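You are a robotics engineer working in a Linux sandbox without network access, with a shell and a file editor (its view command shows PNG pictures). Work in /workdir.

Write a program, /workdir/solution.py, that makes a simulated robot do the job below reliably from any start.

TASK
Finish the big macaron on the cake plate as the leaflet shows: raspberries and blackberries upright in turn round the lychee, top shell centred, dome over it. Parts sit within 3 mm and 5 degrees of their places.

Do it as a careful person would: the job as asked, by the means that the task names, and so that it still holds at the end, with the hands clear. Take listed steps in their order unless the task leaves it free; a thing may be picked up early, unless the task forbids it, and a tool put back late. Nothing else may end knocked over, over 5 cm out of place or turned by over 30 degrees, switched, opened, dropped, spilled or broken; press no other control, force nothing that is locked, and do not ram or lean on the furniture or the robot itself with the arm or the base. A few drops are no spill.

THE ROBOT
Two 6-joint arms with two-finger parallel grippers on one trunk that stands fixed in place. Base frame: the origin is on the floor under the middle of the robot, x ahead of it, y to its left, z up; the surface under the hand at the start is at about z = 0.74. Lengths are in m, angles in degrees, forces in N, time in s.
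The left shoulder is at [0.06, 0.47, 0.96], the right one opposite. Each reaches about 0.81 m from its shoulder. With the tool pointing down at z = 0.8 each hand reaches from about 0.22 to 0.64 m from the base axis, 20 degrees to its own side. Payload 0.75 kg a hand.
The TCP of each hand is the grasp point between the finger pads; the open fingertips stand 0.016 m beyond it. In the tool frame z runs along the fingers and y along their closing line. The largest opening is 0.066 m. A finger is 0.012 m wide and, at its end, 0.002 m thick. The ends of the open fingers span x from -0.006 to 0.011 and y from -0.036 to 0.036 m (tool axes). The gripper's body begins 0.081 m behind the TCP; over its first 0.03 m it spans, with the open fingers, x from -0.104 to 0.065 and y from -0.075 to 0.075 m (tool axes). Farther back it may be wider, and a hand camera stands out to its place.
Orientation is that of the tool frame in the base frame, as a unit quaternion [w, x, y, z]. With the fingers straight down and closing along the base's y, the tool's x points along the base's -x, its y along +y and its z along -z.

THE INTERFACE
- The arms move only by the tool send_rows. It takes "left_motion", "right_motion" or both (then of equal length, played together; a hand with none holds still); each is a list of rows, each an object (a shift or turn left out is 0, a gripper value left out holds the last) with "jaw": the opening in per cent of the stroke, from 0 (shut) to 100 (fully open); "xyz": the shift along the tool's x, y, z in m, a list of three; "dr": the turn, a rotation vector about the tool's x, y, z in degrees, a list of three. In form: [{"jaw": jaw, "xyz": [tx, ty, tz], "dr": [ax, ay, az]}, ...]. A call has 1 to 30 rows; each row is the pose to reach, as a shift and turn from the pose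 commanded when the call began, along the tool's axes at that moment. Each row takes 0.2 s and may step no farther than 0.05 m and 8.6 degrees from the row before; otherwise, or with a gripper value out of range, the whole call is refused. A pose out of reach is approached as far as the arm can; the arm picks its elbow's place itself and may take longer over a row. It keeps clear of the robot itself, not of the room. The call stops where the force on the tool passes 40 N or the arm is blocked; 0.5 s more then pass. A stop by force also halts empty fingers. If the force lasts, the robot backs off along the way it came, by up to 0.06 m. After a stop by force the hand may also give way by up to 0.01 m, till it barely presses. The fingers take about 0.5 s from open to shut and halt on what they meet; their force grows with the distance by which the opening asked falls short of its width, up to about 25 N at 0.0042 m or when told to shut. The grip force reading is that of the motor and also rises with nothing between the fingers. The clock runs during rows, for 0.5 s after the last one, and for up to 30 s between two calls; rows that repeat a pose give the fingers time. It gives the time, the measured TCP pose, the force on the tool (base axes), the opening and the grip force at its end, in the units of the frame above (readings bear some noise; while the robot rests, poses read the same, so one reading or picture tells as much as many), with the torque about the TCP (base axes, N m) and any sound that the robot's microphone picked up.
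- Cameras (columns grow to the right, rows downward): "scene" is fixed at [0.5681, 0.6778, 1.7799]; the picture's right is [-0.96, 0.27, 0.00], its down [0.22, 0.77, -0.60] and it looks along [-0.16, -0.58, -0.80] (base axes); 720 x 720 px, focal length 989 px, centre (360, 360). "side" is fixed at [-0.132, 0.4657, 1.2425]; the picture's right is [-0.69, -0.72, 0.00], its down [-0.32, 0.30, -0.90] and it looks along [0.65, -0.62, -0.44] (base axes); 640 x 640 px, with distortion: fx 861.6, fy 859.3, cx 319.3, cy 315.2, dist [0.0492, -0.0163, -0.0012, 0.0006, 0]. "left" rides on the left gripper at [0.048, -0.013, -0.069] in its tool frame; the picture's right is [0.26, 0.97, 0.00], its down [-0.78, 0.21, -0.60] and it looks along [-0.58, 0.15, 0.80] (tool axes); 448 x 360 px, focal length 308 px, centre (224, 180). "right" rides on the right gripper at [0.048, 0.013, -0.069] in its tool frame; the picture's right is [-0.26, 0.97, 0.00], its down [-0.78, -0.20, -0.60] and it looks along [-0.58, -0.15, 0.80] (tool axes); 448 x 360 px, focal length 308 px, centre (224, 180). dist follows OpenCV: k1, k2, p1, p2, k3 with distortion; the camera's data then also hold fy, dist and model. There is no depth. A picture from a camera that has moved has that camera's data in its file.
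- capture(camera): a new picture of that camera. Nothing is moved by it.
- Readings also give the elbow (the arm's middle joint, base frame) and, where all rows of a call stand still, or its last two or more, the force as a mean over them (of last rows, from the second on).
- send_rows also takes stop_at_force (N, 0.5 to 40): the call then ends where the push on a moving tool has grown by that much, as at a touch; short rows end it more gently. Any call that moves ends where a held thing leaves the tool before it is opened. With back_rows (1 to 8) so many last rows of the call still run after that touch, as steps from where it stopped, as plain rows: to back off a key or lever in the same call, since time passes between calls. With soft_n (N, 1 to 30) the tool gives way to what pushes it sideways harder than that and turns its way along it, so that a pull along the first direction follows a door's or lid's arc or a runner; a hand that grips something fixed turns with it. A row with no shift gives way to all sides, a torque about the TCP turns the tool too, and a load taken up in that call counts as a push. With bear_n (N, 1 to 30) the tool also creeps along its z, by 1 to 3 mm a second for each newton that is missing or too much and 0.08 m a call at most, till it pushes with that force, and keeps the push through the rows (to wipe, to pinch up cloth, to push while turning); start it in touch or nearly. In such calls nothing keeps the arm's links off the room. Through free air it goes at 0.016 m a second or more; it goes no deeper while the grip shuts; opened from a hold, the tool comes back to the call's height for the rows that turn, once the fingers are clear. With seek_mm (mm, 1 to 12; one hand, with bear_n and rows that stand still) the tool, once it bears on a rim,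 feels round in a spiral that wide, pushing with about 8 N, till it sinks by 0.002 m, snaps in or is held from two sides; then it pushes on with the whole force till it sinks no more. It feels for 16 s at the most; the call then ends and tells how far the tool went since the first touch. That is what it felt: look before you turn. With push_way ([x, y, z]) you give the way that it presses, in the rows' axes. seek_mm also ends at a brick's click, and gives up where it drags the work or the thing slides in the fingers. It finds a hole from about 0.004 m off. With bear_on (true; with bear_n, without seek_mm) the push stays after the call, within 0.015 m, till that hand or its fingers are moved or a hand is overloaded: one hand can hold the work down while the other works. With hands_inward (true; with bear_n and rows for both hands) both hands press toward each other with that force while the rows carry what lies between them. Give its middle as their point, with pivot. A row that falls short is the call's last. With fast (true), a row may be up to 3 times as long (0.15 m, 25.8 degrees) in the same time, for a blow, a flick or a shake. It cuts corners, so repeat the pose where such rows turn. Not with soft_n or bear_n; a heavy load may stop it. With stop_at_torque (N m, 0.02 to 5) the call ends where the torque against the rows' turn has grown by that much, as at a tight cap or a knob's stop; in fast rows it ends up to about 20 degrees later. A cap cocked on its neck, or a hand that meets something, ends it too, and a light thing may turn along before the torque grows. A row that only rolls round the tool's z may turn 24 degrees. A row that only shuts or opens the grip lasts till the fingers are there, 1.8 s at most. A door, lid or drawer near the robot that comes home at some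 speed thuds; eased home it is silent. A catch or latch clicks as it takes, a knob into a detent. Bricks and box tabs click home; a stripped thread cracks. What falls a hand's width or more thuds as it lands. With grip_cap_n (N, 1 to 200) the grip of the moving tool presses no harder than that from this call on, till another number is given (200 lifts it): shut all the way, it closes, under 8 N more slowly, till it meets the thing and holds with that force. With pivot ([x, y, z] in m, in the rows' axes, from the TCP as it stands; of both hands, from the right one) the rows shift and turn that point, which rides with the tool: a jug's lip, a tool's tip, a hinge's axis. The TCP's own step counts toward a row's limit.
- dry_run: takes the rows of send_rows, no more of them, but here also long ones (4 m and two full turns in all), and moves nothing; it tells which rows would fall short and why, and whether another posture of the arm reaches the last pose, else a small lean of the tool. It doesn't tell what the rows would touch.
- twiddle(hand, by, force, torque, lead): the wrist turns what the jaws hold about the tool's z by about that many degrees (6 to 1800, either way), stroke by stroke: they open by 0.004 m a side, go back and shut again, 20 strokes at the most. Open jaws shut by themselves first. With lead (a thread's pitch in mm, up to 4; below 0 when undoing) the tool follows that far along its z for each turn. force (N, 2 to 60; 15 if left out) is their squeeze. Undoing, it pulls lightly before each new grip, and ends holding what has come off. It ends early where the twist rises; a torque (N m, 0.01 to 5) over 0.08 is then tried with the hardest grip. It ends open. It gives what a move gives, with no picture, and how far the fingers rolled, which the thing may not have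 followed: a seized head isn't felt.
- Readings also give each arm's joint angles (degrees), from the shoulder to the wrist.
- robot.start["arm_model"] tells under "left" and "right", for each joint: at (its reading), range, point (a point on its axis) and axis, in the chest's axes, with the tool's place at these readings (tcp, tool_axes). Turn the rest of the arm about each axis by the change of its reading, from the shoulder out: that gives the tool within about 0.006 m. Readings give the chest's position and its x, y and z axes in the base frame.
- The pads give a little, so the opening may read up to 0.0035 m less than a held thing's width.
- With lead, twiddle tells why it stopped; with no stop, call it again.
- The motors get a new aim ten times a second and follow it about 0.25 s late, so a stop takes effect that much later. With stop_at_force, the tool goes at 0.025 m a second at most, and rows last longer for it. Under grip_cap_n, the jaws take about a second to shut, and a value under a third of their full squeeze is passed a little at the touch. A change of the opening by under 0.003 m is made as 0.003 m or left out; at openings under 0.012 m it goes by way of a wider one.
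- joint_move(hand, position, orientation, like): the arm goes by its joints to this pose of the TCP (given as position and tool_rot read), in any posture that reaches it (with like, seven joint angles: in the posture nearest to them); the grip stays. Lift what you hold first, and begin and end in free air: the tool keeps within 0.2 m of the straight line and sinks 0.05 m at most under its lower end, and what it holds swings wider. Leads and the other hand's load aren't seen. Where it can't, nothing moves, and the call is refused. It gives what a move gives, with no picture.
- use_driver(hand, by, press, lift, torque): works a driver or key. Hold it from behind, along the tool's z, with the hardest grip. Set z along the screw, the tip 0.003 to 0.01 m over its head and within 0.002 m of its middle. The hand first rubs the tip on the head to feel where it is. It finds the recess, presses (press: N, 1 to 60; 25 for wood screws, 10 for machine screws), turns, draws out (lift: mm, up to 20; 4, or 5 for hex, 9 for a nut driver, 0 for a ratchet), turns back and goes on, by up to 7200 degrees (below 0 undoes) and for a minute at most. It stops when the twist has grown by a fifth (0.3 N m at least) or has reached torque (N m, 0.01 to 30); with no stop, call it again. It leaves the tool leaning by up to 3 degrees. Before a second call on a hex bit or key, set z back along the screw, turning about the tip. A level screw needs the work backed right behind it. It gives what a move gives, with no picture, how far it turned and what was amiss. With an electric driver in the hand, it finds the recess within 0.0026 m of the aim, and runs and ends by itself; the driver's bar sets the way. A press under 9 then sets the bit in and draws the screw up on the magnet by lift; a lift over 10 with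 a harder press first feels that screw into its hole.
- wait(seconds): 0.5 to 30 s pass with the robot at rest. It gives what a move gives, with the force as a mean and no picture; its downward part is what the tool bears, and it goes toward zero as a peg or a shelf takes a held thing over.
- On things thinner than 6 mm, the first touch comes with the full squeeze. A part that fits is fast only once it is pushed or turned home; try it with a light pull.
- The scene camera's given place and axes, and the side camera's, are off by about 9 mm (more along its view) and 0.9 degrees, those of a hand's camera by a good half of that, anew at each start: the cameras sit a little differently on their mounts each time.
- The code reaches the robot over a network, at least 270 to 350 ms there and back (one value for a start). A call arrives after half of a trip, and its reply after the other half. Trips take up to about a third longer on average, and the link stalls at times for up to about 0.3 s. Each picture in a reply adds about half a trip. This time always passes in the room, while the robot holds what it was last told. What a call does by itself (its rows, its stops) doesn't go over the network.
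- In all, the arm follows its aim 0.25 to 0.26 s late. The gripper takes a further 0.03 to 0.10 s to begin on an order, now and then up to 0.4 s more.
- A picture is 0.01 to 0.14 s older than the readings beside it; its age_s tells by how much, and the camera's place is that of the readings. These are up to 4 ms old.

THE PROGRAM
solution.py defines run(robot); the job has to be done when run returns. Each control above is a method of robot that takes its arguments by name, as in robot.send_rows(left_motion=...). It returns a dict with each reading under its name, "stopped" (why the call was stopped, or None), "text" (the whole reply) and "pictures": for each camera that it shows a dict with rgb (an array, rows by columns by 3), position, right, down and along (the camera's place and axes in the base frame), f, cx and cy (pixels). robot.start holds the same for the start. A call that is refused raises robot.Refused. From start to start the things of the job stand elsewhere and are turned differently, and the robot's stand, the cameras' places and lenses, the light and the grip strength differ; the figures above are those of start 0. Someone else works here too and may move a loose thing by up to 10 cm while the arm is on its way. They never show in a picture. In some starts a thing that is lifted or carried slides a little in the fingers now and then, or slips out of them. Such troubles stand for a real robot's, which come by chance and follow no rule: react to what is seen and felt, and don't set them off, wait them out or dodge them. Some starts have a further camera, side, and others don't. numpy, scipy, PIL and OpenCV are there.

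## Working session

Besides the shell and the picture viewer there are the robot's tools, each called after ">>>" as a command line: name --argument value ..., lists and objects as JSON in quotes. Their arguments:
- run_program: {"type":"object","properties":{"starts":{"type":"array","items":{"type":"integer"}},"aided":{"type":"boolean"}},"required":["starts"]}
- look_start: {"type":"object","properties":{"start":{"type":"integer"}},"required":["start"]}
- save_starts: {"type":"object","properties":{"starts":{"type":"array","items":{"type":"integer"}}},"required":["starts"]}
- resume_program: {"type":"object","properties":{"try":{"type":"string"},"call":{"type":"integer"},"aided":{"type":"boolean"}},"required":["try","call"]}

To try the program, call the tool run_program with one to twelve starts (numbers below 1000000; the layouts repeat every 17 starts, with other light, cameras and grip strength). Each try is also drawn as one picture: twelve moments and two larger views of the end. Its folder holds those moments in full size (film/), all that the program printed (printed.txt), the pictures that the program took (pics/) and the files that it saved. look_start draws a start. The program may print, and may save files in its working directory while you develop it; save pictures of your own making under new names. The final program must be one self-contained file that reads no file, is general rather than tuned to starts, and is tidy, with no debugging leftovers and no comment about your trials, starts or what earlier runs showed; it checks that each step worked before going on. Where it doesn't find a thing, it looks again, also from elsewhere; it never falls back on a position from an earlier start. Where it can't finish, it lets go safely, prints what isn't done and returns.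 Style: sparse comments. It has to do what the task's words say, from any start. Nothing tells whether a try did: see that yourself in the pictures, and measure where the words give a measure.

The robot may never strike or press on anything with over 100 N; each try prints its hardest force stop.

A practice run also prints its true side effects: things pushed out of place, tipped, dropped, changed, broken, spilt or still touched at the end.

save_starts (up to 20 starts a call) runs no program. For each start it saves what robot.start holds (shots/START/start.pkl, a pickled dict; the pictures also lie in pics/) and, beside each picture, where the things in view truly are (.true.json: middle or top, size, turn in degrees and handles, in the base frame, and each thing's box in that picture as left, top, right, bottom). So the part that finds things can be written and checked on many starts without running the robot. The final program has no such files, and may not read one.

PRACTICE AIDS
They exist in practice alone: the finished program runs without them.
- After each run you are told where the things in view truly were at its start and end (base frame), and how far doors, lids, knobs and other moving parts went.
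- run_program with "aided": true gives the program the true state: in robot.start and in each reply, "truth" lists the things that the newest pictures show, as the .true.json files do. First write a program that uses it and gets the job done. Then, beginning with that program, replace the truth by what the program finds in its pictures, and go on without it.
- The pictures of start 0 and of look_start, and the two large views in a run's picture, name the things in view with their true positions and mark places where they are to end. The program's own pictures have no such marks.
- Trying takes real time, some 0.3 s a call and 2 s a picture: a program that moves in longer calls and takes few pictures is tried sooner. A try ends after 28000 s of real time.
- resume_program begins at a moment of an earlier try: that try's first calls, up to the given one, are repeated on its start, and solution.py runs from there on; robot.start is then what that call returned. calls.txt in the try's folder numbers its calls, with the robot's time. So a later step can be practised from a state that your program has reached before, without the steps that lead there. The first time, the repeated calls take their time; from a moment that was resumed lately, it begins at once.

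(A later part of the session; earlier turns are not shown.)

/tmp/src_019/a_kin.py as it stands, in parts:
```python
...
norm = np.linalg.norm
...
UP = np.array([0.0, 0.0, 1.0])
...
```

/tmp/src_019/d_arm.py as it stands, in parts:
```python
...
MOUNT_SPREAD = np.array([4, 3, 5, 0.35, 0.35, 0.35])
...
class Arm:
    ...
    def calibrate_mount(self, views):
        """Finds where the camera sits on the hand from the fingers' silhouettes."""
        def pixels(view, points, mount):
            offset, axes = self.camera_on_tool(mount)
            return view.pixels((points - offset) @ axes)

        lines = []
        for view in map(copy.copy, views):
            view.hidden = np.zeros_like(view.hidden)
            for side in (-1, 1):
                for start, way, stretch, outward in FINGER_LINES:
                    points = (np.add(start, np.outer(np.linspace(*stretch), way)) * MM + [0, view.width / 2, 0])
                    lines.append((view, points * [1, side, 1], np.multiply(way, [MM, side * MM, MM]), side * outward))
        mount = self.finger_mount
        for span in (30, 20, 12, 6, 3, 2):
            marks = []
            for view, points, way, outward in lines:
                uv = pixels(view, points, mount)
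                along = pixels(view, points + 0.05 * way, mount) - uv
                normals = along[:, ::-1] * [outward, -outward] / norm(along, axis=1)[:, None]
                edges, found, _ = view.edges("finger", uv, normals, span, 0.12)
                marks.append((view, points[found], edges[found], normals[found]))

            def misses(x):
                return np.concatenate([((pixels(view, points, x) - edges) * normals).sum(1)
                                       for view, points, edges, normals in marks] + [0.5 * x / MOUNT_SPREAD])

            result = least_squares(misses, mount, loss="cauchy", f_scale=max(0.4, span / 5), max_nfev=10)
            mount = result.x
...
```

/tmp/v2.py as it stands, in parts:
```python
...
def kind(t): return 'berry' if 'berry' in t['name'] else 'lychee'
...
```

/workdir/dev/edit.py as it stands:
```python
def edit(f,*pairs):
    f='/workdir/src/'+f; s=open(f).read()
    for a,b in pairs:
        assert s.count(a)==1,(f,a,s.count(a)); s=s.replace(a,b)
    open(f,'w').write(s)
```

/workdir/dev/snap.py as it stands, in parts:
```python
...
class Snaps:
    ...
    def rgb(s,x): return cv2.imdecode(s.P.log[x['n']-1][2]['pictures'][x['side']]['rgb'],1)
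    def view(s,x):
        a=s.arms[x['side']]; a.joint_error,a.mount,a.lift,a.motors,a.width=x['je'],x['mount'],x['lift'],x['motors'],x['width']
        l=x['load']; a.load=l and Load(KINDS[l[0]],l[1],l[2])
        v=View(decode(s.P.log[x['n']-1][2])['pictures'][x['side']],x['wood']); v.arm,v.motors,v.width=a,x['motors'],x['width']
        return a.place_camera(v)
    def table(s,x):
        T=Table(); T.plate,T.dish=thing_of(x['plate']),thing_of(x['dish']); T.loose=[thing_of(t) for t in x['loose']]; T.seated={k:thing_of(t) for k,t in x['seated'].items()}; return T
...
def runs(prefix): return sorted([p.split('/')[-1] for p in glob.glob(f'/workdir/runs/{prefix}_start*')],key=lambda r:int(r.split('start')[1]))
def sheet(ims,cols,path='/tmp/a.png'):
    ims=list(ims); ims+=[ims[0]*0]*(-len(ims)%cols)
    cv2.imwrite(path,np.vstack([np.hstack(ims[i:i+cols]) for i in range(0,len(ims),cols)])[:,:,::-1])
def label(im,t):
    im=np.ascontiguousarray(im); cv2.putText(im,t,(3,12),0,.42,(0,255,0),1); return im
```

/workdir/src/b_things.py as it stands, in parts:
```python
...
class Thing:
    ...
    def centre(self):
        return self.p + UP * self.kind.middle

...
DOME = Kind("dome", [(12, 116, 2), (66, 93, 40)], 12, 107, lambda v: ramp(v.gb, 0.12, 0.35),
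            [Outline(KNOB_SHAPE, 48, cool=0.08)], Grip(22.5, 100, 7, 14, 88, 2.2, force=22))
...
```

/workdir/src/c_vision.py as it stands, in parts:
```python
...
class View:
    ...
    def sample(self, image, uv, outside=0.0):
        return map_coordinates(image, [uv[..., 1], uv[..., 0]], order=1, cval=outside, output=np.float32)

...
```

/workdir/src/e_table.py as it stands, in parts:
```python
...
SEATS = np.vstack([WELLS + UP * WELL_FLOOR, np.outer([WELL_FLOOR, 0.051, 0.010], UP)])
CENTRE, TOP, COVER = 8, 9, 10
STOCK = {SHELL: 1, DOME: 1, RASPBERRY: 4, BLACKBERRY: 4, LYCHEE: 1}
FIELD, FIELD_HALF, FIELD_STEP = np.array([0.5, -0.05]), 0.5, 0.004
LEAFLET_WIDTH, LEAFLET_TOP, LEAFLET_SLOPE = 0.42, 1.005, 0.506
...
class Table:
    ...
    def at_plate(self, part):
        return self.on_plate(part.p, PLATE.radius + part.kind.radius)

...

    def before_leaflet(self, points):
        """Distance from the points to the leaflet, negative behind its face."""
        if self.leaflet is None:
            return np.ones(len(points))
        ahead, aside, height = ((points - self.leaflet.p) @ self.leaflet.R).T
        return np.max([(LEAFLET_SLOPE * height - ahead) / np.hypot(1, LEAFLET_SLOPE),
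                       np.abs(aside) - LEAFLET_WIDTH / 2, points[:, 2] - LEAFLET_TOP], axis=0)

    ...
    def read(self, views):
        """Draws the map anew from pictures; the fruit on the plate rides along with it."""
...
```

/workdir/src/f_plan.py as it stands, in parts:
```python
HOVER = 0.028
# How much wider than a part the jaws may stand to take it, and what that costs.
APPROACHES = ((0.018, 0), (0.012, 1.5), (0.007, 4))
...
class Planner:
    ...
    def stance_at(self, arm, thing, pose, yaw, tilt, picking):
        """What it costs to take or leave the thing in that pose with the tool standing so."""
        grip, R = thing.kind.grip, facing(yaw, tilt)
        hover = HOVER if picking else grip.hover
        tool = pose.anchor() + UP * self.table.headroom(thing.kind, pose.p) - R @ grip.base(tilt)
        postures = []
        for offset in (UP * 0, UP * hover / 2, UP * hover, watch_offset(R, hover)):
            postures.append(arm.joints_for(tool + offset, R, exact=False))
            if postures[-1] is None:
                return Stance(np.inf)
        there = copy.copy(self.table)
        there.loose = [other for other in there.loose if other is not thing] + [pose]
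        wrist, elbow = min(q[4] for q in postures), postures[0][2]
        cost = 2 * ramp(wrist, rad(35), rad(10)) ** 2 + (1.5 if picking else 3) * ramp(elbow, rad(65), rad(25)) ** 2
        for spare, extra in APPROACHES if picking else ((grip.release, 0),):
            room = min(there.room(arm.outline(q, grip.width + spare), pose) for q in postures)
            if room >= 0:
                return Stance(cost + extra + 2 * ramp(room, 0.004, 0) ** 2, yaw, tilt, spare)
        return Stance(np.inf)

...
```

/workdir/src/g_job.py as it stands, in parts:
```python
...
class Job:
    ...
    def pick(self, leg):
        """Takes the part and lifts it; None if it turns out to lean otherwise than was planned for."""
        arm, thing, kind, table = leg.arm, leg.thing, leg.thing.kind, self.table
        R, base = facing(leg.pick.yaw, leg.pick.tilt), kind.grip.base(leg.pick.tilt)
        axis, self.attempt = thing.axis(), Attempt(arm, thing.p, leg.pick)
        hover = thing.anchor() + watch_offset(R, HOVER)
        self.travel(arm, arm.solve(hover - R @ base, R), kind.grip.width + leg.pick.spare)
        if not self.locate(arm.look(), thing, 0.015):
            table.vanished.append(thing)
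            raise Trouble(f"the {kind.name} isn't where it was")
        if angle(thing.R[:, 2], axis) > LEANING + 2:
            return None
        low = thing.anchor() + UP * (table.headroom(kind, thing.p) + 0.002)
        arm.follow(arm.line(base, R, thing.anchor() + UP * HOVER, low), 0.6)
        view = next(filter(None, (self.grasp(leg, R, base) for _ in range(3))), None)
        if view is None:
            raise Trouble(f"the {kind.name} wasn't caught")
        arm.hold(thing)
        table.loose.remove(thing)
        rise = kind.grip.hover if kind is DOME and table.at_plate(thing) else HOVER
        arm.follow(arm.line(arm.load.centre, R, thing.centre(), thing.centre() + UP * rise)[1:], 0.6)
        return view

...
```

>>> run_program --starts '[64,65,66,67,68,70,71,72,73,74]' --aided true

```text
start 64: the program ran to its end; ended at 1091 s after 483 calls; force stops 0; side effects: none; picture: runs/021_start64/film.png
truly, at the start (base frame, m): cake plate middle [0.45, -0.06, 0.757], turned -90.0 degrees; raspberry middle [0.444, 0.177, 0.754], turned -86.0 degrees; blackberry middle [0.501, 0.079, 0.754], turned -36.0 degrees; raspberry middle [0.447, 0.126, 0.754], turned 14.0 degrees; blackberry middle [0.546, 0.184, 0.754], turned 64.0 degrees; raspberry middle [0.45, 0.075, 0.754], turned 114.0 degrees; blackberry middle [0.549, 0.133, 0.754], turned 164.0 degrees; raspberry middle [0.495, 0.18, 0.754], turned -146.0 degrees; blackberry middle [0.552, 0.082, 0.754], turned -96.0 degrees; peeled lychee middle [0.498, 0.129, 0.753], turned -86.0 degrees; rose topped shell middle [0.405, -0.253, 0.76], turned -107.0 degrees; cake dome middle [0.638, -0.278, 0.798], turned -157.0 degrees; fruit dish middle [0.498, 0.129, 0.745], turned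 -86.0 degrees; shell saucer middle [0.376, -0.248, 0.742], turned -93.0 degrees
truly, at the end (base frame, m): cake plate middle [0.45, -0.06, 0.757], turned -90.0 degrees; raspberry middle [0.474, -0.084, 0.78], turned -139.0 degrees; blackberry middle [0.42, -0.06, 0.78], turned -75.0 degrees; raspberry middle [0.428, -0.081, 0.78], turned 17.0 degrees; blackberry middle [0.451, -0.028, 0.78], turned 78.0 degrees; raspberry middle [0.429, -0.038, 0.78], turned 105.0 degrees; blackberry middle [0.45, -0.091, 0.78], turned 167.0 degrees; raspberry middle [0.474, -0.036, 0.78], turned -156.0 degrees; blackberry middle [0.482, -0.06, 0.78], turned -116.0 degrees; peeled lychee middle [0.45, -0.058, 0.779], turned -102.0 degrees; rose topped shell middle [0.451, -0.06, 0.807], turned -111.0 degrees; cake dome middle [0.45, -0.06, 0.808], turned -73.0 degrees; green macaron box middle [0.425, -0.605, 0.762], turned -2.0 degrees; shell saucer middle [0.376, -0.248, 0.742], turned -93.0 degrees; pink macaron box middle [0.425, -0.688, 0.762], turned 1.0 degrees; address label middle [0.605, -0.65, 0.815], turned -90.0 degrees
The macaron is finished and under its dome.
[263 606s] TROUBLE the right arm stopped: stopped in row 6 (right hand): the held thing left the tool; the commanded pose is now the measured one|[296 680s] TROUBLE forced drop top shell [ 0.4129 -0.2328  0.8383]|[296 680s] TROUBLE dropped|[351 798s] TROUBLE forced drop dome [ 0.4771 -0.0889  0.9567]|[351 798s] TROUBLE dropped|[383 867s] TROUBLE the right arm can't reach [ 0.49  -0.098  0.963]|[416 943s] TROUBLE unseated 9
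calls 483 pics 173 time 1091.1

start 65: the program ran to its end; ended at 845 s after 370 calls; force stops 0; side effects: none; picture: runs/021_start65/film.png
truly, at the start (base frame, m): cake plate middle [0.416, 0.042, 0.757], turned -29.0 degrees; raspberry middle [0.41, 0.322, 0.754], turned -97.0 degrees; blackberry middle [0.448, 0.214, 0.754], turned -47.0 degrees; raspberry middle [0.404, 0.271, 0.754], turned 3.0 degrees; blackberry middle [0.511, 0.309, 0.754], turned 53.0 degrees; raspberry middle [0.397, 0.221, 0.754], turned 103.0 degrees; blackberry middle [0.505, 0.258, 0.754], turned 153.0 degrees; raspberry middle [0.461, 0.315, 0.754], turned -157.0 degrees; blackberry middle [0.498, 0.208, 0.754], turned -107.0 degrees; peeled lychee middle [0.454, 0.265, 0.753], turned -97.0 degrees; rose topped shell middle [0.388, -0.235, 0.759], turned 178.0 degrees; cake dome middle [0.565, -0.26, 0.798], turned -1.0 degrees; shell saucer middle [0.393, -0.162, 0.742], turned -113.0 degrees; fruit dish middle [0.454, 0.265, 0.745], turned -97.0 degrees
truly, at the end (base frame, m): cake plate middle [0.416, 0.042, 0.757], turned -29.0 degrees; raspberry middle [0.389, 0.058, 0.78], turned -126.0 degrees; blackberry middle [0.387, 0.033, 0.78], turned -75.0 degrees; raspberry middle [0.431, 0.069, 0.78], turned -13.0 degrees; blackberry middle [0.446, 0.051, 0.78], turned 14.0 degrees; raspberry middle [0.401, 0.014, 0.78], turned 85.0 degrees; blackberry middle [0.407, 0.072, 0.78], turned 178.0 degrees; raspberry middle [0.444, 0.026, 0.78], turned 175.0 degrees; blackberry middle [0.424, 0.01, 0.78], turned -79.0 degrees; peeled lychee middle [0.416, 0.041, 0.779], turned -144.0 degrees; rose topped shell middle [0.416, 0.041, 0.807], turned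 144.0 degrees; cake dome middle [0.416, 0.043, 0.808], turned 31.0 degrees; green macaron box middle [0.375, -0.505, 0.762], turned -2.0 degrees; pink macaron box middle [0.375, -0.588, 0.762], turned 1.0 degrees; address label middle [0.555, -0.55, 0.815], turned -90.0 degrees; fruit dish middle [0.454, 0.265, 0.745], turned -97.0 degrees
The macaron is finished and under its dome.
[245 536s] TROUBLE forced drop top shell [0.377  0.0234 0.8503]|[245 536s] TROUBLE dropped|[296 657s] TROUBLE forced drop dome [0.4246 0.0192 0.9547]|[296 657s] TROUBLE dropped
calls 370 pics 139 time 845.3

start 66: the program ran to its end; ended at 1252 s after 554 calls; force stops 0; side effects: none; picture: runs/021_start66/film.png
truly, at the start (base frame, m): cake plate middle [0.549, -0.144, 0.757], turned 156.0 degrees; raspberry middle [0.376, 0.163, 0.754], turned -104.0 degrees; blackberry middle [0.4, 0.052, 0.754], turned -54.0 degrees; raspberry middle [0.363, 0.114, 0.754], turned -4.0 degrees; blackberry middle [0.475, 0.138, 0.754], turned 46.0 degrees; raspberry middle [0.351, 0.064, 0.754], turned 96.0 degrees; blackberry middle [0.462, 0.089, 0.754], turned 146.0 degrees; raspberry middle [0.425, 0.151, 0.754], turned -164.0 degrees; blackberry middle [0.45, 0.039, 0.754], turned -114.0 degrees; peeled lychee middle [0.413, 0.101, 0.753], turned -104.0 degrees; rose topped shell middle [0.37, -0.437, 0.757], turned -154.0 degrees; cake dome middle [0.544, -0.363, 0.798], turned 112.0 degrees; fruit dish middle [0.413, 0.101, 0.745], turned -104.0 degrees; shell saucer middle [0.37, -0.295, 0.742], turned -90.0 degrees
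truly, at the end (base frame, m): cake plate middle [0.549, -0.144, 0.757], turned 156.0 degrees; raspberry middle [0.561, -0.175, 0.78], turned -146.0 degrees; blackberry middle [0.52, -0.132, 0.78], turned 45.0 degrees; raspberry middle [0.537, -0.115, 0.78], turned -30.0 degrees; blackberry middle [0.535, -0.172, 0.78], turned -42.0 degrees; raspberry middle [0.52, -0.154, 0.78], turned 68.0 degrees; blackberry middle [0.562, -0.116, 0.78], turned 85.0 degrees; raspberry middle [0.578, -0.134, 0.78], turned 142.0 degrees; blackberry middle [0.577, -0.158, 0.78], turned -120.0 degrees; peeled lychee middle [0.548, -0.145, 0.779], turned -146.0 degrees; rose topped shell middle [0.549, -0.145, 0.807], turned -64.0 degrees; cake dome middle [0.55, -0.145, 0.808], turned 117.0 degrees; shell saucer middle [0.37, -0.295, 0.742], turned -90.0 degrees; green macaron box middle [0.375, -0.655, 0.762], turned -2.0 degrees; pink macaron box middle [0.375, -0.738, 0.762], turned 1.0 degrees; address label middle [0.555, -0.7, 0.815], turned -90.0 degrees
The macaron is finished and under its dome.
[336 757s] TROUBLE forced drop top shell [ 0.4903 -0.1218  0.9025]|[336 757s] TROUBLE dropped|[362 826s] TROUBLE unseated 4|[409 939s] TROUBLE unseated 9|[441 1008s] TROUBLE forced drop dome [ 0.5535 -0.1899  0.9558]|[441 1008s] TROUBLE dropped|[491 1120s] TROUBLE unseated 9
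calls 554 pics 197 time 1252.1

start 67: the program ran to its end; ended at 1291 s after 564 calls; force stops 0; side effects: none; picture: runs/021_start67/film.png
truly, at the start (base frame, m): cake plate middle [0.496, -0.071, 0.757], turned 105.0 degrees; raspberry middle [0.347, 0.189, 0.754], turned -78.0 degrees; blackberry middle [0.417, 0.1, 0.754], turned -28.0 degrees; raspberry middle [0.357, 0.14, 0.754], turned 22.0 degrees; blackberry middle [0.447, 0.21, 0.754], turned 72.0 degrees; raspberry middle [0.367, 0.09, 0.754], turned 122.0 degrees; blackberry middle [0.457, 0.16, 0.754], turned 172.0 degrees; raspberry middle [0.397, 0.2, 0.754], turned -138.0 degrees; blackberry middle [0.467, 0.11, 0.754], turned -88.0 degrees; peeled lychee middle [0.407, 0.15, 0.753], turned -78.0 degrees; rose topped shell middle [0.278, -0.093, 0.76], turned -2.0 degrees; cake dome middle [0.409, -0.331, 0.798], turned -175.0 degrees; shell saucer middle [0.319, -0.152, 0.742], turned -93.0 degrees; fruit dish middle [0.407, 0.15, 0.745], turned -78.0 degrees; leaflet middle [0.752, -0.049, 0.873], turned -82.0 degrees
truly, at the end (base frame, m): cake plate middle [0.496, -0.071, 0.757], turned 105.0 degrees; raspberry middle [0.524, -0.087, 0.78], turned -107.0 degrees; blackberry middle [0.488, -0.039, 0.78], turned -58.0 degrees; raspberry middle [0.511, -0.042, 0.78], turned 1.0 degrees; blackberry middle [0.527, -0.064, 0.78], turned 75.0 degrees; raspberry middle [0.48, -0.098, 0.78], turned 103.0 degrees; blackberry middle [0.504, -0.102, 0.78], turned 125.0 degrees; raspberry middle [0.47, -0.054, 0.78], turned -114.0 degrees; blackberry middle [0.467, -0.079, 0.78], turned -83.0 degrees; peeled lychee middle [0.496, -0.071, 0.779], turned -88.0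 degrees; rose topped shell middle [0.495, -0.071, 0.807], turned 77.0 degrees; cake dome middle [0.497, -0.07, 0.808], turned 147.0 degrees; green macaron box middle [0.325, -0.555, 0.762], turned -2.0 degrees; address label middle [0.505, -0.6, 0.815], turned -90.0 degrees; pink macaron box middle [0.325, -0.638, 0.762], turned 1.0 degrees; label feeder middle [0.531, -0.6, 0.777], turned -90.0 degrees
The macaron is finished and under its dome.
[336 766s] TROUBLE forced drop top shell [ 0.4427 -0.053   0.847 ]|[336 766s] TROUBLE dropped|[388 892s] TROUBLE unseated 9|[413 951s] TROUBLE unseated 9|[447 1022s] TROUBLE forced drop dome [ 0.5028 -0.1413  0.9543]|[447 1022s] TROUBLE dropped|[498 1141s] TROUBLE unseated 9
calls 564 pics 201 time 1290.9

start 68: the program ran to its end; ended at 1159 s after 515 calls; force stops 0; side effects: none; picture: runs/021_start68/film.png
truly, at the start (base frame, m): cake plate middle [0.492, -0.088, 0.757], turned -110.0 degrees; raspberry middle [0.369, 0.204, 0.754], turned -97.0 degrees; blackberry middle [0.407, 0.096, 0.754], turned -47.0 degrees; raspberry middle [0.363, 0.153, 0.754], turned 3.0 degrees; blackberry middle [0.47, 0.19, 0.754], turned 53.0 degrees; raspberry middle [0.356, 0.102, 0.754], turned 103.0 degrees; blackberry middle [0.464, 0.14, 0.754], turned 153.0 degrees; raspberry middle [0.42, 0.197, 0.754], turned -157.0 degrees; blackberry middle [0.457, 0.089, 0.754], turned -107.0 degrees; peeled lychee middle [0.413, 0.146, 0.753], turned -97.0 degrees; rose topped shell middle [0.315, -0.266, 0.76], turned 172.0 degrees; cake dome middle [0.506, -0.333, 0.798], turned 84.0 degrees; shell saucer middle [0.301, -0.236, 0.742], turned -91.0 degrees; fruit dish middle [0.413, 0.146, 0.745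], turned -97.0 degrees; leaflet middle [0.724, -0.082, 0.873], turned -93.0 degrees
truly, at the end (base frame, m): cake plate middle [0.492, -0.088, 0.757], turned -110.0 degrees; raspberry middle [0.504, -0.118, 0.78], turned -131.0 degrees; blackberry middle [0.462, -0.077, 0.78], turned -43.0 degrees; raspberry middle [0.521, -0.075, 0.78], turned 3.0 degrees; blackberry middle [0.48, -0.117, 0.78], turned -35.0 degrees; raspberry middle [0.463, -0.102, 0.78], turned 83.0 degrees; blackberry middle [0.502, -0.059, 0.78], turned -165.0 degrees; raspberry middle [0.477, -0.058, 0.78], turned -135.0 degrees; blackberry middle [0.52, -0.099, 0.78], turned -106.0 degrees; peeled lychee middle [0.49, -0.088, 0.779], turned -122.0 degrees; rose topped shell middle [0.491, -0.088, 0.807], turned -166.0 degrees; cake dome middle [0.491, -0.088, 0.808], turned 126.0 degrees; green macaron box middle [0.325, -0.605, 0.762], turned -2.0 degrees; address label middle [0.505, -0.65, 0.815], turned -90.0 degrees; shell saucer middle [0.301, -0.236, 0.742], turned -91.0 degrees; pink macaron box middle [0.325, -0.688, 0.762], turned 1.0 degrees
The macaron is finished and under its dome.
[337 770s] TROUBLE forced drop top shell [ 0.3201 -0.2549  0.8244]|[337 770s] TROUBLE dropped|[394 896s] TROUBLE forced drop dome [ 0.4884 -0.0943  0.9544]|[394 896s] TROUBLE dropped|[446 1006s] TROUBLE unseated 9
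calls 515 pics 178 time 1158.9

start 70: the program ran to its end; ended at 1030 s after 453 calls; force stops 0; side effects: none; picture: runs/021_start70/film.png
truly, at the start (base frame, m): cake plate middle [0.406, -0.114, 0.757], turned 44.0 degrees; raspberry middle [0.429, 0.171, 0.754], turned -93.0 degrees; blackberry middle [0.475, 0.066, 0.754], turned -43.0 degrees; raspberry middle [0.427, 0.12, 0.754], turned 7.0 degrees; blackberry middle [0.531, 0.165, 0.754], turned 57.0 degrees; raspberry middle [0.424, 0.069, 0.754], turned 107.0 degrees; blackberry middle [0.529, 0.114, 0.754], turned 157.0 degrees; raspberry middle [0.48, 0.168, 0.754], turned -153.0 degrees; blackberry middle [0.526, 0.063, 0.754], turned -103.0 degrees; peeled lychee middle [0.478, 0.117, 0.753], turned -93.0 degrees; rose topped shell middle [0.436, -0.397, 0.759], turned 104.0 degrees; cake dome middle [0.691, -0.363, 0.798], turned -52.0 degrees; fruit dish middle [0.478, 0.117, 0.745], turned -93.0 degrees; shell saucer middle [0.461, -0.325, 0.742], turned -103.0 degrees
truly, at the end (base frame, m): cake plate middle [0.406, -0.114, 0.757], turned 44.0 degrees; raspberry middle [0.383, -0.137, 0.78], turned -152.0 degrees; blackberry middle [0.406, -0.082, 0.78], turned -76.0 degrees; raspberry middle [0.428, -0.138, 0.78], turned 22.0 degrees; blackberry middle [0.406, -0.146, 0.78], turned -1.0 degrees; raspberry middle [0.43, -0.092, 0.78], turned 97.0 degrees; blackberry middle [0.438, -0.115, 0.78], turned 149.0 degrees; raspberry middle [0.384, -0.091, 0.78], turned -177.0 degrees; blackberry middle [0.374, -0.114, 0.78], turned -142.0 degrees; peeled lychee middle [0.405, -0.114, 0.779], turned -76.0 degrees; rose topped shell middle [0.406, -0.114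, 0.807], turned 176.0 degrees; cake dome middle [0.406, -0.114, 0.808], turned 1.0 degrees; shell saucer middle [0.461, -0.325, 0.742], turned -103.0 degrees; green macaron box middle [0.375, -0.655, 0.762], turned -2.0 degrees; pink macaron box middle [0.375, -0.738, 0.762], turned 1.0 degrees; address label middle [0.555, -0.7, 0.815], turned -90.0 degrees
The macaron is finished and under its dome.
[290 696s] TROUBLE forced drop top shell [ 0.4358 -0.3194  0.8263]|[290 696s] TROUBLE dropped|[341 804s] TROUBLE forced drop dome [ 0.3951 -0.1211  0.9579]|[341 804s] TROUBLE dropped|[395 915s] TROUBLE unseated 9
calls 453 pics 162 time 1030.2

start 71: the program ran to its end; ended at 929 s after 393 calls; force stops 0; side effects: none; picture: runs/021_start71/film.png
truly, at the start (base frame, m): cake plate middle [0.246, -0.101, 0.757], turned 180.0 degrees; raspberry middle [0.385, 0.117, 0.754], turned -91.0 degrees; blackberry middle [0.434, 0.014, 0.754], turned -41.0 degrees; raspberry middle [0.384, 0.066, 0.754], turned 9.0 degrees; blackberry middle [0.487, 0.115, 0.754], turned 59.0 degrees; raspberry middle [0.383, 0.015, 0.754], turned 109.0 degrees; blackberry middle [0.486, 0.064, 0.754], turned 159.0 degrees; raspberry middle [0.436, 0.116, 0.754], turned -151.0 degrees; blackberry middle [0.485, 0.013, 0.754], turned -101.0 degrees; peeled lychee middle [0.435, 0.065, 0.753], turned -91.0 degrees; rose topped shell middle [0.436, -0.195, 0.757], turned 150.0 degrees; cake dome middle [0.404, -0.417, 0.798], turned -118.0 degrees; fruit dish middle [0.435, 0.065, 0.745], turned -91.0 degrees; shell saucer middle [0.27, -0.295, 0.742], turned -90.0 degrees; leaflet middle [0.647, -0.176, 0.873], turned -89.0 degrees
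truly, at the end (base frame, m): cake plate middle [0.246, -0.101, 0.757], turned 180.0 degrees; raspberry middle [0.224, -0.077, 0.78], turned 153.0 degrees; blackberry middle [0.278, -0.101, 0.78], turned -17.0 degrees; raspberry middle [0.268, -0.125, 0.78], turned 9.0 degrees; blackberry middle [0.245, -0.071, 0.78], turned 94.0 degrees; raspberry middle [0.269, -0.079, 0.78], turned 114.0 degrees; blackberry middle [0.244, -0.134, 0.78], turned 93.0 degrees; raspberry middle [0.224, -0.122, 0.78], turned 136.0 degrees; blackberry middle [0.215, -0.102, 0.78], turned 1.0 degrees; peeled lychee middle [0.247, -0.102, 0.779], turned -177.0 degrees; rose topped shell middle [0.245, -0.102, 0.807], turned 161.0 degrees; cake dome middle [0.246, -0.101, 0.808], turned -30.0 degrees; shell saucer middle [0.27, -0.295, 0.742], turned -90.0 degrees; green macaron box middle [0.275, -0.655, 0.762], turned -2.0 degrees; address label middle [0.455, -0.7, 0.815], turned -90.0 degrees; label feeder middle [0.481, -0.7, 0.777], turned -90.0 degrees
The macaron is finished and under its dome.
[280 685s] TROUBLE forced drop top shell [ 0.3947 -0.1793  0.8216]|[280 685s] TROUBLE dropped|[353 842s] TROUBLE forced drop dome [ 0.4109 -0.3655  0.9545]|[353 842s] TROUBLE dropped
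calls 393 pics 145 time 929.2

start 72: the program ran to its end; ended at 1187 s after 428 calls; force stops 0; side effects: none; picture: runs/021_start72/film.png
truly, at the start (base frame, m): cake plate middle [0.373, 0.001, 0.757], turned -82.0 degrees; raspberry middle [0.312, 0.261, 0.754], turned -86.0 degrees; blackberry middle [0.371, 0.164, 0.754], turned -36.0 degrees; raspberry middle [0.316, 0.211, 0.754], turned 14.0 degrees; blackberry middle [0.414, 0.269, 0.754], turned 64.0 degrees; raspberry middle [0.32, 0.16, 0.754], turned 114.0 degrees; blackberry middle [0.418, 0.218, 0.754], turned 164.0 degrees; raspberry middle [0.363, 0.265, 0.754], turned -146.0 degrees; blackberry middle [0.422, 0.168, 0.754], turned -96.0 degrees; peeled lychee middle [0.367, 0.214, 0.753], turned -86.0 degrees; rose topped shell middle [0.31, -0.206, 0.76], turned 0.0 degrees; cake dome middle [0.492, -0.268, 0.798], turned -146.0 degrees; fruit dish middle [0.367, 0.214, 0.745], turned -86.0 degrees; shell saucer middle [0.323, -0.25, 0.742], turned -95.0 degrees
truly, at the end (base frame, m): cake plate middle [0.373, 0.001, 0.757], turned -82.0 degrees; raspberry middle [0.398, -0.019, 0.78], turned -100.0 degrees; blackberry middle [0.404, 0.005, 0.78], turned -56.0 degrees; raspberry middle [0.349, 0.021, 0.78], turned -85.0 degrees; blackberry middle [0.347, -0.002, 0.782], turned 52.0 degrees; raspberry middle [0.391, 0.026, 0.78], turned 111.0 degrees; blackberry middle [0.368, 0.033, 0.78], turned -174.0 degrees; raspberry middle [0.353, -0.024, 0.78], turned -170.0 degrees; blackberry middle [0.376, -0.031, 0.78], turned -66.0 degrees; peeled lychee middle [0.375, 0.001, 0.779], turned -132.0 degrees; rose topped shell middle [0.378, -0.139, 0.757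], turned 34.0 degrees; cake dome middle [0.492, -0.268, 0.798], turned -146.0 degrees; green macaron box middle [0.325, -0.555, 0.762], turned -2.0 degrees; address label middle [0.505, -0.6, 0.815], turned -90.0 degrees; pink macaron box middle [0.325, -0.638, 0.762], turned 1.0 degrees; shell saucer middle [0.323, -0.25, 0.742], turned -95.0 degrees
Not done: raspberry, blackberry, top shell, dome (no raspberry can be brought to the plate).
[253 528s] TROUBLE forced drop top shell [ 0.3128 -0.0035  0.8498]|[253 528s] TROUBLE dropped|[280 600s] TROUBLE unseated 3|[280 600s] TROUBLE unseated 4|[311 712s] TROUBLE unseated 3|[311 712s] TROUBLE no raspberry can be brought to the plate|[339 818s] TROUBLE unseated 3|[339 818s] TROUBLE no raspberry can be brought to the plate|[367 925s] TROUBLE unseated 3|[367 925s] TROUBLE no raspberry can be brought to the plate|[395 1030s] TROUBLE unseated 3|[395 1030s] TROUBLE no raspberry can be brought to the plate|[424 1145s] TROUBLE unseated 3|[424 1145s] TROUBLE no raspberry can be brought to th
calls 428 pics 158 time 1187.0

start 73: the program ran to its end; ended at 1012 s after 454 calls; force stops 0; side effects: none; picture: runs/021_start73/film.png
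truly, at the start (base frame, m): cake plate middle [0.352, -0.167, 0.757], turned 155.0 degrees; raspberry middle [0.425, 0.128, 0.754], turned -94.0 degrees; blackberry middle [0.469, 0.022, 0.754], turned -44.0 degrees; raspberry middle [0.421, 0.077, 0.754], turned 6.0 degrees; blackberry middle [0.526, 0.121, 0.754], turned 56.0 degrees; raspberry middle [0.418, 0.026, 0.754], turned 106.0 degrees; blackberry middle [0.523, 0.07, 0.754], turned 156.0 degrees; raspberry middle [0.476, 0.124, 0.754], turned -154.0 degrees; blackberry middle [0.52, 0.019, 0.754], turned -104.0 degrees; peeled lychee middle [0.472, 0.073, 0.753], turned -94.0 degrees; rose topped shell middle [0.341, -0.407, 0.76], turned -100.0 degrees; cake dome middle [0.498, -0.374, 0.798], turned -82.0 degrees; fruit dish middle [0.472, 0.073, 0.745], turned -94.0 degrees; shell saucer middle [0.314, -0.384, 0.742], turned -82.0 degrees
truly, at the end (base frame, m): cake plate middle [0.352, -0.167, 0.757], turned 155.0 degrees; raspberry middle [0.339, -0.195, 0.78], turned -110.0 degrees; blackberry middle [0.342, -0.137, 0.78], turned -57.0 degrees; raspberry middle [0.381, -0.18, 0.78], turned -37.0 degrees; blackberry middle [0.321, -0.179, 0.78], turned 76.0 degrees; raspberry middle [0.365, -0.138, 0.78], turned 99.0 degrees; blackberry middle [0.382, -0.157, 0.78], turned -177.0 degrees; raspberry middle [0.323, -0.153, 0.78], turned 155.0 degrees; blackberry middle [0.362, -0.198, 0.78], turned -145.0 degrees; peeled lychee middle [0.35, -0.168, 0.779], turned -130.0 degrees; rose topped shell middle [0.352, -0.167, 0.807], turned -119.0 degrees; cake dome middle [0.352, -0.168, 0.808], turned -33.0 degrees; shell saucer middle [0.314, -0.384, 0.742], turned -82.0 degrees; green macaron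 box middle [0.325, -0.705, 0.762], turned -2.0 degrees; address label middle [0.505, -0.75, 0.815], turned -90.0 degrees; pink macaron box middle [0.325, -0.788, 0.762], turned 1.0 degrees
The macaron is finished and under its dome.
[111 264s] TROUBLE the raspberry wasn't caught|[364 825s] TROUBLE forced drop top shell [ 0.329  -0.2411  0.8385]|[364 825s] TROUBLE dropped|[414 929s] TROUBLE forced drop dome [ 0.4774 -0.3363  0.9529]|[414 929s] TROUBLE dropped
calls 454 pics 165 time 1012.2

start 74: the program ran to its end; ended at 330 s after 175 calls; force stops 0; side effects: none; picture: runs/021_start74/film.png
truly, at the start (base frame, m): cake plate middle [0.554, -0.094, 0.757], turned 127.0 degrees; raspberry middle [0.468, 0.219, 0.754], turned -94.0 degrees; blackberry middle [0.512, 0.114, 0.754], turned -44.0 degrees; raspberry middle [0.465, 0.168, 0.754], turned 6.0 degrees; blackberry middle [0.57, 0.212, 0.754], turned 56.0 degrees; raspberry middle [0.461, 0.117, 0.754], turned 106.0 degrees; blackberry middle [0.566, 0.161, 0.754], turned 156.0 degrees; raspberry middle [0.519, 0.215, 0.754], turned -154.0 degrees; blackberry middle [0.563, 0.11, 0.754], turned -104.0 degrees; peeled lychee middle [0.515, 0.164, 0.753], turned -94.0 degrees; rose topped shell middle [0.332, -0.272, 0.76], turned 152.0 degrees; cake dome middle [0.587, -0.368, 0.798], turned 69.0 degrees; fruit dish middle [0.515, 0.164, 0.745], turned -94.0 degrees; shell saucer middle [0.339, -0.204, 0.742], turned -86.0 degrees
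truly, at the end (base frame, m): cake plate middle [0.554, -0.094, 0.757], turned 127.0 degrees; raspberry middle [0.468, 0.219, 0.754], turned -94.0 degrees; blackberry middle [0.512, 0.114, 0.754], turned -44.0 degrees; raspberry middle [0.465, 0.168, 0.754], turned 6.0 degrees; blackberry middle [0.57, 0.212, 0.754], turned 56.0 degrees; raspberry middle [0.461, 0.117, 0.754], turned 106.0 degrees; blackberry middle [0.566, 0.161, 0.754], turned 156.0 degrees; raspberry middle [0.519, 0.215, 0.754], turned -154.0 degrees; blackberry middle [0.563, 0.11, 0.754], turned -104.0 degrees; peeled lychee middle [0.515, 0.164, 0.753], turned -94.0 degrees; rose topped shell middle [0.332, -0.272, 0.76], turned 152.0 degrees; cake dome middle [0.587, -0.368, 0.798], turned 69.0 degrees; green macaron box middle [0.375, -0.605, 0.762], turned -2.0 degrees; pink macaron box middle [0.375, -0.688, 0.762], turned 1.0 degrees; shell saucer middle [0.339, -0.204, 0.742], turned -86.0 degrees; address label middle [0.555, -0.65, 0.815], turned -90.0 degrees
Not done: everything (the right camera doesn't see its fingers).
[27 51s] TROUBLE the right camera doesn't see its fingers|[56 105s] TROUBLE the right camera doesn't see its fingers|[85 159s] TROUBLE the right camera doesn't see its fingers|[114 213s] TROUBLE the right camera doesn't see its fingers|[143 268s] TROUBLE the right camera doesn't see its fingers|[172 322s] TROUBLE the right camera doesn't see its fingers
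calls 175 pics 66 time 329.3
```

```bash
cd /workdir; python3 - <<'E'
exec(open('/workdir/dev/snap.py').read())
S=Snaps('021_start74'); print([(x['n'],x['tag'][:5],x['side'][0],x['wood'].round()) for x in S.snaps[:12]])
ims=[label(S.rgb(x).copy(),f"{x['n']} {x['tag']} {x['side']}") for x in S.snaps[2:3]+S.snaps[3:7]+S.snaps[8:11]]
sheet(ims,4)
E
```

```text
[(4, 'sweep', 'l', array([193., 161., 117.], dtype=float32)), (6, 'sweep', 'l', array([189., 157., 114.], dtype=float32)), (8, 'sweep', 'l', array([165., 137.,  99.], dtype=float32)), (11, 'sweep', 'r', array([187., 157., 115.], dtype=float32)), (13, 'sweep', 'r', array([179., 150., 109.], dtype=float32)), (15, 'sweep', 'r', array([165., 137., 100.], dtype=float32)), (17, 'sweep', 'r', array([144., 119.,  85.], dtype=float32)), (20, 'prepa', 'l', array([165., 137.,  99.], dtype=float32)), (23, 'prepa', 'r', array([144., 119.,  85.], dtype=float32)), (25, 'prepa', 'r', array([144., 119.,  85.], dtype=float32)), (27, 'prepa', 'r', array([144., 119.,  85.], dtype=float32)), (33, 'sweep', 'l', array([165., 137.,  99.], dtype=float32))]
```

View /tmp/a.png

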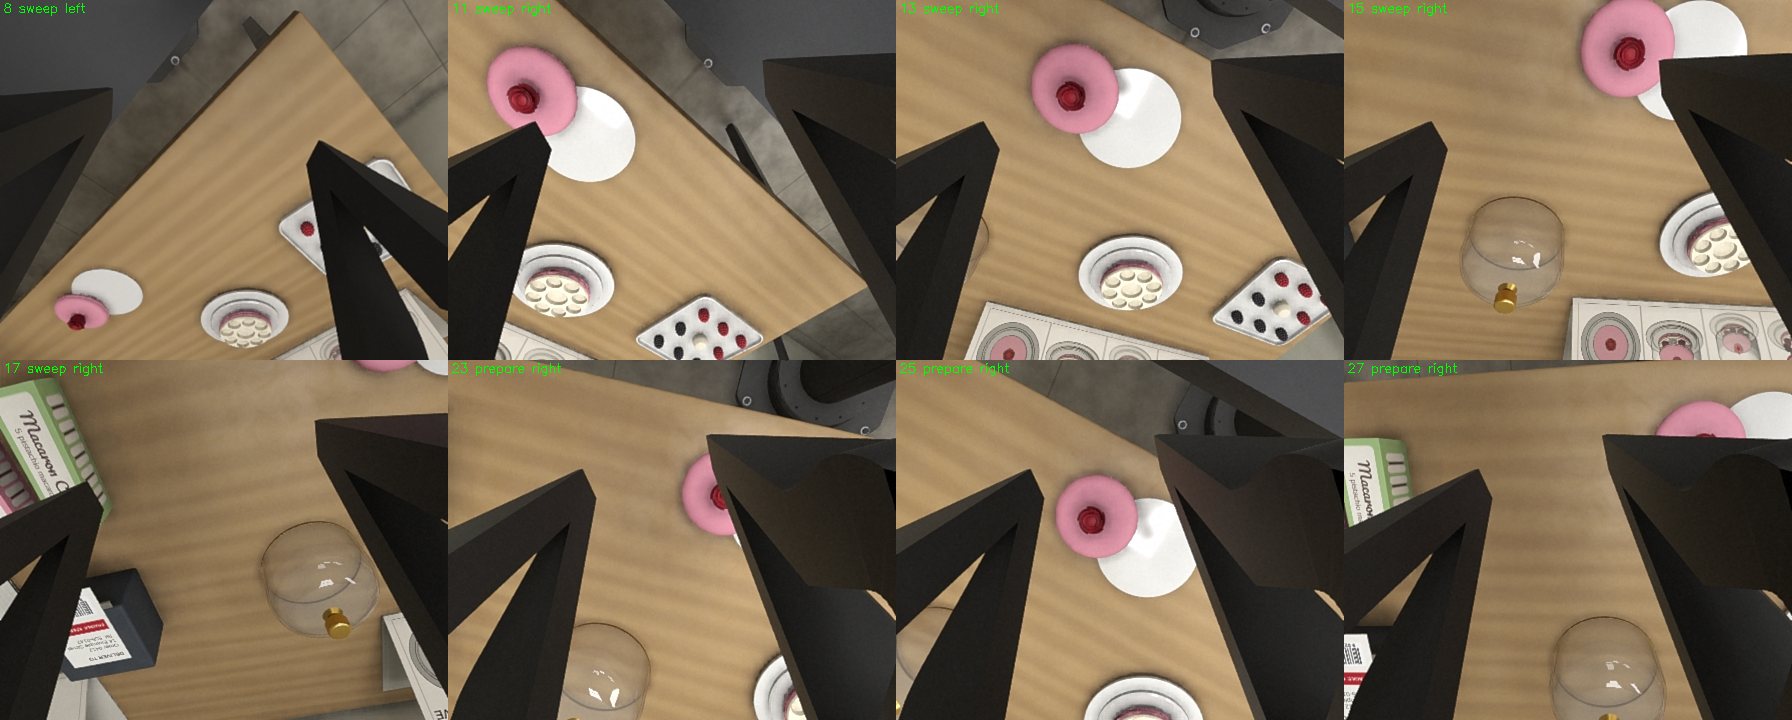

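```bash
cd /workdir; cat > dev/mount.py <<'E'
exec(open('/workdir/dev/snap.py').read())
import inspect
from multiprocessing import Pool
_ls=least_squares; LAST=[]
def least_squares(*a,**k):
    r=_ls(*a,**k); LAST.append(r); return r
def one(run):
    S=Snaps(run); out=[]
    for side in('left','right'):
        xs=[x for x in S.snaps[:12] if x['side']==side]; sw=[x for x in xs if x['tag']=='sweep'][:3 if side=='left' else 4][-2:]; pr=[x for x in xs if x['tag']=='prepare'][:1]
        vs=[S.view(x) for x in sw+pr]; a=S.arms[side]; a.finger_mount=np.zeros(6); LAST.clear()
        ok=a.calibrate_mount(vs); r=LAST[-1]
        out.append((run,side,bool(ok),int((abs(r.fun)<.7).sum()),len(r.fun),a.finger_mount.round(2)))
    return out
rows=sum(Pool(8).map(one,sum((runs(p) for p in sys.argv[1:]),[])),[])
M=np.array([r[5] for r in rows if r[2]]); print(len(rows),'mean',M.mean(0),'sd',M.std(0),'max',abs(M).max(0)); print(np.percentile([r[3] for r in rows],[0,5,50,100]))
for r in sorted(rows,key=lambda r:r[3])[:8]: print(r)
E
python3 dev/mount.py 018 019 020 021
```

```text
88 mean [-0.3951 -0.1253  1.9698 -0.0125  0.0464 -0.0075] sd [3.8668 2.9076 4.8718 0.3055 0.3027 0.2885] max [ 8.    7.86 13.21  0.86  1.06  0.77]
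[ 96.   271.75 313.5  342.  ]
('021_start74', 'right', False, 96, 125, array([ 18.21,  -5.93,  26.49, -20.63,  10.63,   9.2 ]))
('019_start115', 'left', True, 258, 307, array([ 2.3 , -3.08, -7.43,  0.03,  0.08, -0.44]))
('019_start116', 'left', True, 261, 286, array([-2.95,  1.83,  8.64,  0.25, -0.12, -0.1 ]))
('018_start102', 'left', True, 270, 320, array([ 0.28,  0.61,  1.19, -0.06, -0.04, -0.57]))
('018_start106', 'left', True, 270, 286, array([-6.82,  1.78,  6.05, -0.24,  0.11,  0.13]))
('018_start108', 'left', True, 275, 292, array([-5.87,  1.6 , 10.62, -0.01,  0.08,  0.35]))
('018_start111', 'left', True, 277, 321, array([ 7.55,  5.54, -5.82,  0.35,  0.2 ,  0.03]))
('019_start116', 'right', True, 277, 331, array([-0.09, -1.28,  1.26,  0.17, -0.39,  0.  ]))
```

```bash
cd /workdir; python3 - <<'E'
exec(open('dev/edit.py').read())
edit('d_arm.py',('''        lines = []
        for view in map(copy.copy, views):
''','''        def traces(mount):
            for view, points, way, outward in lines:
                uv = pixels(view, points, mount)
                along = pixels(view, points + 0.05 * way, mount) - uv
                yield view, points, uv, along[:, ::-1] * [outward, -outward] / norm(along, axis=1)[:, None]

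        def contrast(mount):
            return sum(side * view.sample(view.channels["finger"], uv + side * 9 * normals, 0.4).sum()
                       for view, _, uv, normals in traces(mount) for side in (-1, 1))

        lines = []
        for view in map(copy.copy, views):
'''),('''        mount = self.finger_mount
        for span in (30, 20, 12, 6, 3, 2):
            marks = []
            for view, points, way, outward in lines:
                uv = pixels(view, points, mount)
                along = pixels(view, points + 0.05 * way, mount) - uv
                normals = along[:, ::-1] * [outward, -outward] / norm(along, axis=1)[:, None]
''','''        mount = max((np.r_[shift, 0, 0, 0] * MOUNT_SPREAD for shift in itertools.product(np.arange(-4, 5) * 0.8, repeat=3)),
                    key=contrast)
        for span in (16, 10, 6, 3, 2):
            marks = []
            for view, points, uv, normals in traces(mount):
'''))
E
time python3 dev/mount.py 018 019 020 021; ls shots | wc -l; ls shots | sort -n | tr '\n' ' '
```

```text
88 mean [-0.5152 -0.0809  1.9844 -0.014   0.0431 -0.0059] sd [4.0045 2.9207 4.8457 0.3041 0.3026 0.287 ] max [10.96  7.86 13.21  0.86  1.06  0.77]
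[258.   275.35 313.5  342.  ]
('019_start115', 'left', True, 258, 307, array([ 2.3 , -3.08, -7.43,  0.03,  0.08, -0.44]))
('019_start116', 'left', True, 261, 286, array([-2.95,  1.83,  8.64,  0.25, -0.12, -0.1 ]))
('018_start102', 'left', True, 270, 320, array([ 0.28,  0.61,  1.19, -0.07, -0.04, -0.56]))
('018_start106', 'left', True, 270, 286, array([-6.82,  1.78,  6.05, -0.25,  0.11,  0.13]))
('018_start108', 'left', True, 275, 292, array([-5.87,  1.6 , 10.62, -0.01,  0.08,  0.35]))
('018_start111', 'left', True, 276, 321, array([ 7.55,  5.54, -5.82,  0.35,  0.2 ,  0.03]))
('019_start116', 'right', True, 277, 331, array([-0.09, -1.28,  1.26,  0.17, -0.39,  0.  ]))
('018_start104', 'left', True, 278, 309, array([-2.35, -2.57, -0.54, -0.14,  0.36,  0.39]))
17
0 1 2 3 4 5 6 7 8 9 10 11 12 13 14 15 16 
real	0m38.795s
user	1m15.746s
sys	0m1.120s
```

>>> save_starts --starts '[1000,1001,1002,1003,1004,1005,1006,1007,1008,1009,1010,1011,1012,1013,1014,1015,1016,1017,1018,1019]'

```text
shots/1000: start.pkl, pics/000_scene.true.json, pics/000_right.true.json, pics/000_left.true.json, pics/000_side.true.json
shots/1001: start.pkl, pics/000_scene.true.json, pics/000_right.true.json, pics/000_left.true.json, pics/000_side.true.json
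shots/1002: start.pkl, pics/000_scene.true.json, pics/000_right.true.json, pics/000_left.true.json, pics/000_side.true.json
shots/1003: start.pkl, pics/000_scene.true.json, pics/000_right.true.json, pics/000_left.true.json, pics/000_side.true.json
shots/1004: start.pkl, pics/000_scene.true.json, pics/000_right.true.json, pics/000_left.true.json, pics/000_side.true.json
shots/1005: start.pkl, pics/000_scene.true.json, pics/000_right.true.json, pics/000_left.true.json, pics/000_side.true.json
shots/1006: start.pkl, pics/000_scene.true.json, pics/000_right.true.json, pics/000_left.true.json, pics/000_side.true.json
shots/1007: start.pkl, pics/000_scene.true.json, pics/000_right.true.json, pics/000_left.true.json, pics/000_side.true.json
shots/1008: start.pkl, pics/000_scene.true.json, pics/000_right.true.json, pics/000_left.true.json, pics/000_side.true.json
shots/1009: start.pkl, pics/000_scene.true.json, pics/000_right.true.json, pics/000_left.true.json, pics/000_side.true.json
shots/1010: start.pkl, pics/000_scene.true.json, pics/000_right.true.json, pics/000_left.true.json, pics/000_side.true.json
shots/1011: start.pkl, pics/000_scene.true.json, pics/000_right.true.json, pics/000_left.true.json, pics/000_side.true.json
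shots/1012: start.pkl, pics/000_scene.true.json, pics/000_right.true.json, pics/000_left.true.json, pics/000_side.true.json
shots/1013: start.pkl, pics/000_scene.true.json, pics/000_right.true.json, pics/000_left.true.json, pics/000_side.true.json
shots/1014: start.pkl, pics/000_scene.true.json, pics/000_right.true.json, pics/000_left.true.json, pics/000_side.true.json
shots/1015: start.pkl, pics/000_scene.true.json, pics/000_right.true.json, pics/000_left.true.json, pics/000_side.true.json
shots/1016: start.pkl, pics/000_scene.true.json, pics/000_right.true.json, pics/000_left.true.json, pics/000_side.true.json
shots/1017: start.pkl, pics/000_scene.true.json, pics/000_right.true.json, pics/000_left.true.json, pics/000_side.true.json
shots/1018: start.pkl, pics/000_scene.true.json, pics/000_right.true.json, pics/000_left.true.json, pics/000_side.true.json
shots/1019: start.pkl, pics/000_scene.true.json, pics/000_right.true.json, pics/000_left.true.json, pics/000_side.true.json
```

```bash
cd /workdir; python3 - <<'E'
exec(open('dev/edit.py').read())
edit('e_table.py',('''    def before_leaflet(self''','''    def lift(self, part):
        """How far a part is raised before it is carried off."""
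        return max(HOVER, part.kind.grip.hover * self.at_plate(part))

    def before_leaflet(self'''),('''CENTRE, TOP, COVER = 8, 9, 10
''','''CENTRE, TOP, COVER = 8, 9, 10
HOVER = 0.028
'''))
edit('f_plan.py',('''HOVER = 0.028
''',''),('''        hover = HOVER if picking else grip.hover
''','''        hover, lift = (HOVER, self.table.lift(pose)) if picking else (grip.hover, grip.hover)
'''),('UP * hover / 2, UP * hover, watch','UP * hover / 2, UP * lift, watch'))
edit('g_job.py',('''        rise = kind.grip.hover if kind is DOME and table.at_plate(thing) else HOVER
''',''),('thing.centre() + UP * rise)[1:]','thing.centre() + UP * table.lift(thing))[1:]'))
E
for a in "73 92 111" "72 275 311"; do set -- $a; echo == $1; awk -F'[][ ]' -v a=$2 -v b=$3 '$2>=a && $2<=b' runs/021_start$1/dbg.txt | grep -E "plan|closed|TROUBLE|TRUTH|sits [34]" | cut -c1-190; done;  grep -h "study" runs/021*/dbg.txt | cut -c1-150; python3 dev/multi.py 021_72:276,280,307,311
```

```text
== 73
[96 240s]  closed 0.018 [-0.5187 -1.0832 -4.5711] 0.0138
[104 252s]  closed 0.0177 [-1.4034 -2.2737 -3.2628] 0.0138
[110 262s]  closed 0.0177 [-0.9492 -1.6279 -4.3581] 0.0138
[111 264s] TROUBLE the raspberry wasn't caught
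== 72
[277 588s]   sits 3 raspberry 2.914 89.02
[277 588s]   sits 4 blackberry 5.699 50.69
[280 600s]   sits 3 raspberry 2.587 88.52
[280 600s]   sits 4 blackberry 4.756 50.46
[280 600s] TROUBLE unseated 3
[280 600s] TROUBLE unseated 4
[280 600s] TRUTH rasp 0.9 t0 z770; blac 0.9 t0 z770; rasp 1.7 t88 z766; blac 5.9 t52 z767; rasp 1.4 t0 z770; blac 0.6 t0 z770; rasp 0.9 t0 z770; blac 1.5 t0 z770; peel 2.0 t0 z770
[280 600s] plan 13.96 right top shell [ 0.2888 -0.0204  0.7567] 25 pick [ 0.893 21.028  8.     0.018] put [  0.16   45.882 -16.      0.012] seat None [ 0.38 -0.14  0.74]
[291 658s]  closed 0.0243 [-0.5466  0.4302  1.6836] 24.01
[305 689s]   sits 3 raspberry 2.374 87.78
[308 700s]   sits 3 raspberry 0.7273 89.43
[311 712s]   sits 3 raspberry 0.9322 89.89
[311 712s] TROUBLE unseated 3
[311 712s] TRUTH rasp 0.9 t0 z770; blac 0.9 t0 z770; rasp 1.7 t88 z766; blac 5.9 t52 z767; rasp 1.4 t0 z770; blac 0.6 t0 z770; rasp 0.9 t0 z770; blac 1.5 t0 z770; peel 2.0 t0 z770
[311 712s] TROUBLE no raspberry can be brought to the plate
[375 853s] study [ 0.4874 -0.0955  0.7581] 12.81 1 0.8264 [([0.476, -0.082, 0.818], 14)]
[321 719s] study [0.4202 0.0389 0.7506] 0.6791 1 0.9097 [([0.415, 0.042, 0.808], 0)]
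[465 1062s] study [ 0.5135 -0.2024  0.7565] 22.53 1 0.8681 [([0.525, -0.185, 0.819], 24)]
[471 1077s] study [ 0.4946 -0.1572  0.7569] 31.19 1 0.9583 [([0.489, -0.134, 0.824], 32)]
[418 952s] study [ 0.4803 -0.1037  0.7547] 5.502 1 0.8958 [([0.482, -0.103, 0.813], 5)]
[365 860s] study [ 0.3889 -0.13    0.7543] 4.617 1 0.9097 [([0.394, -0.128, 0.813], 4)]
```

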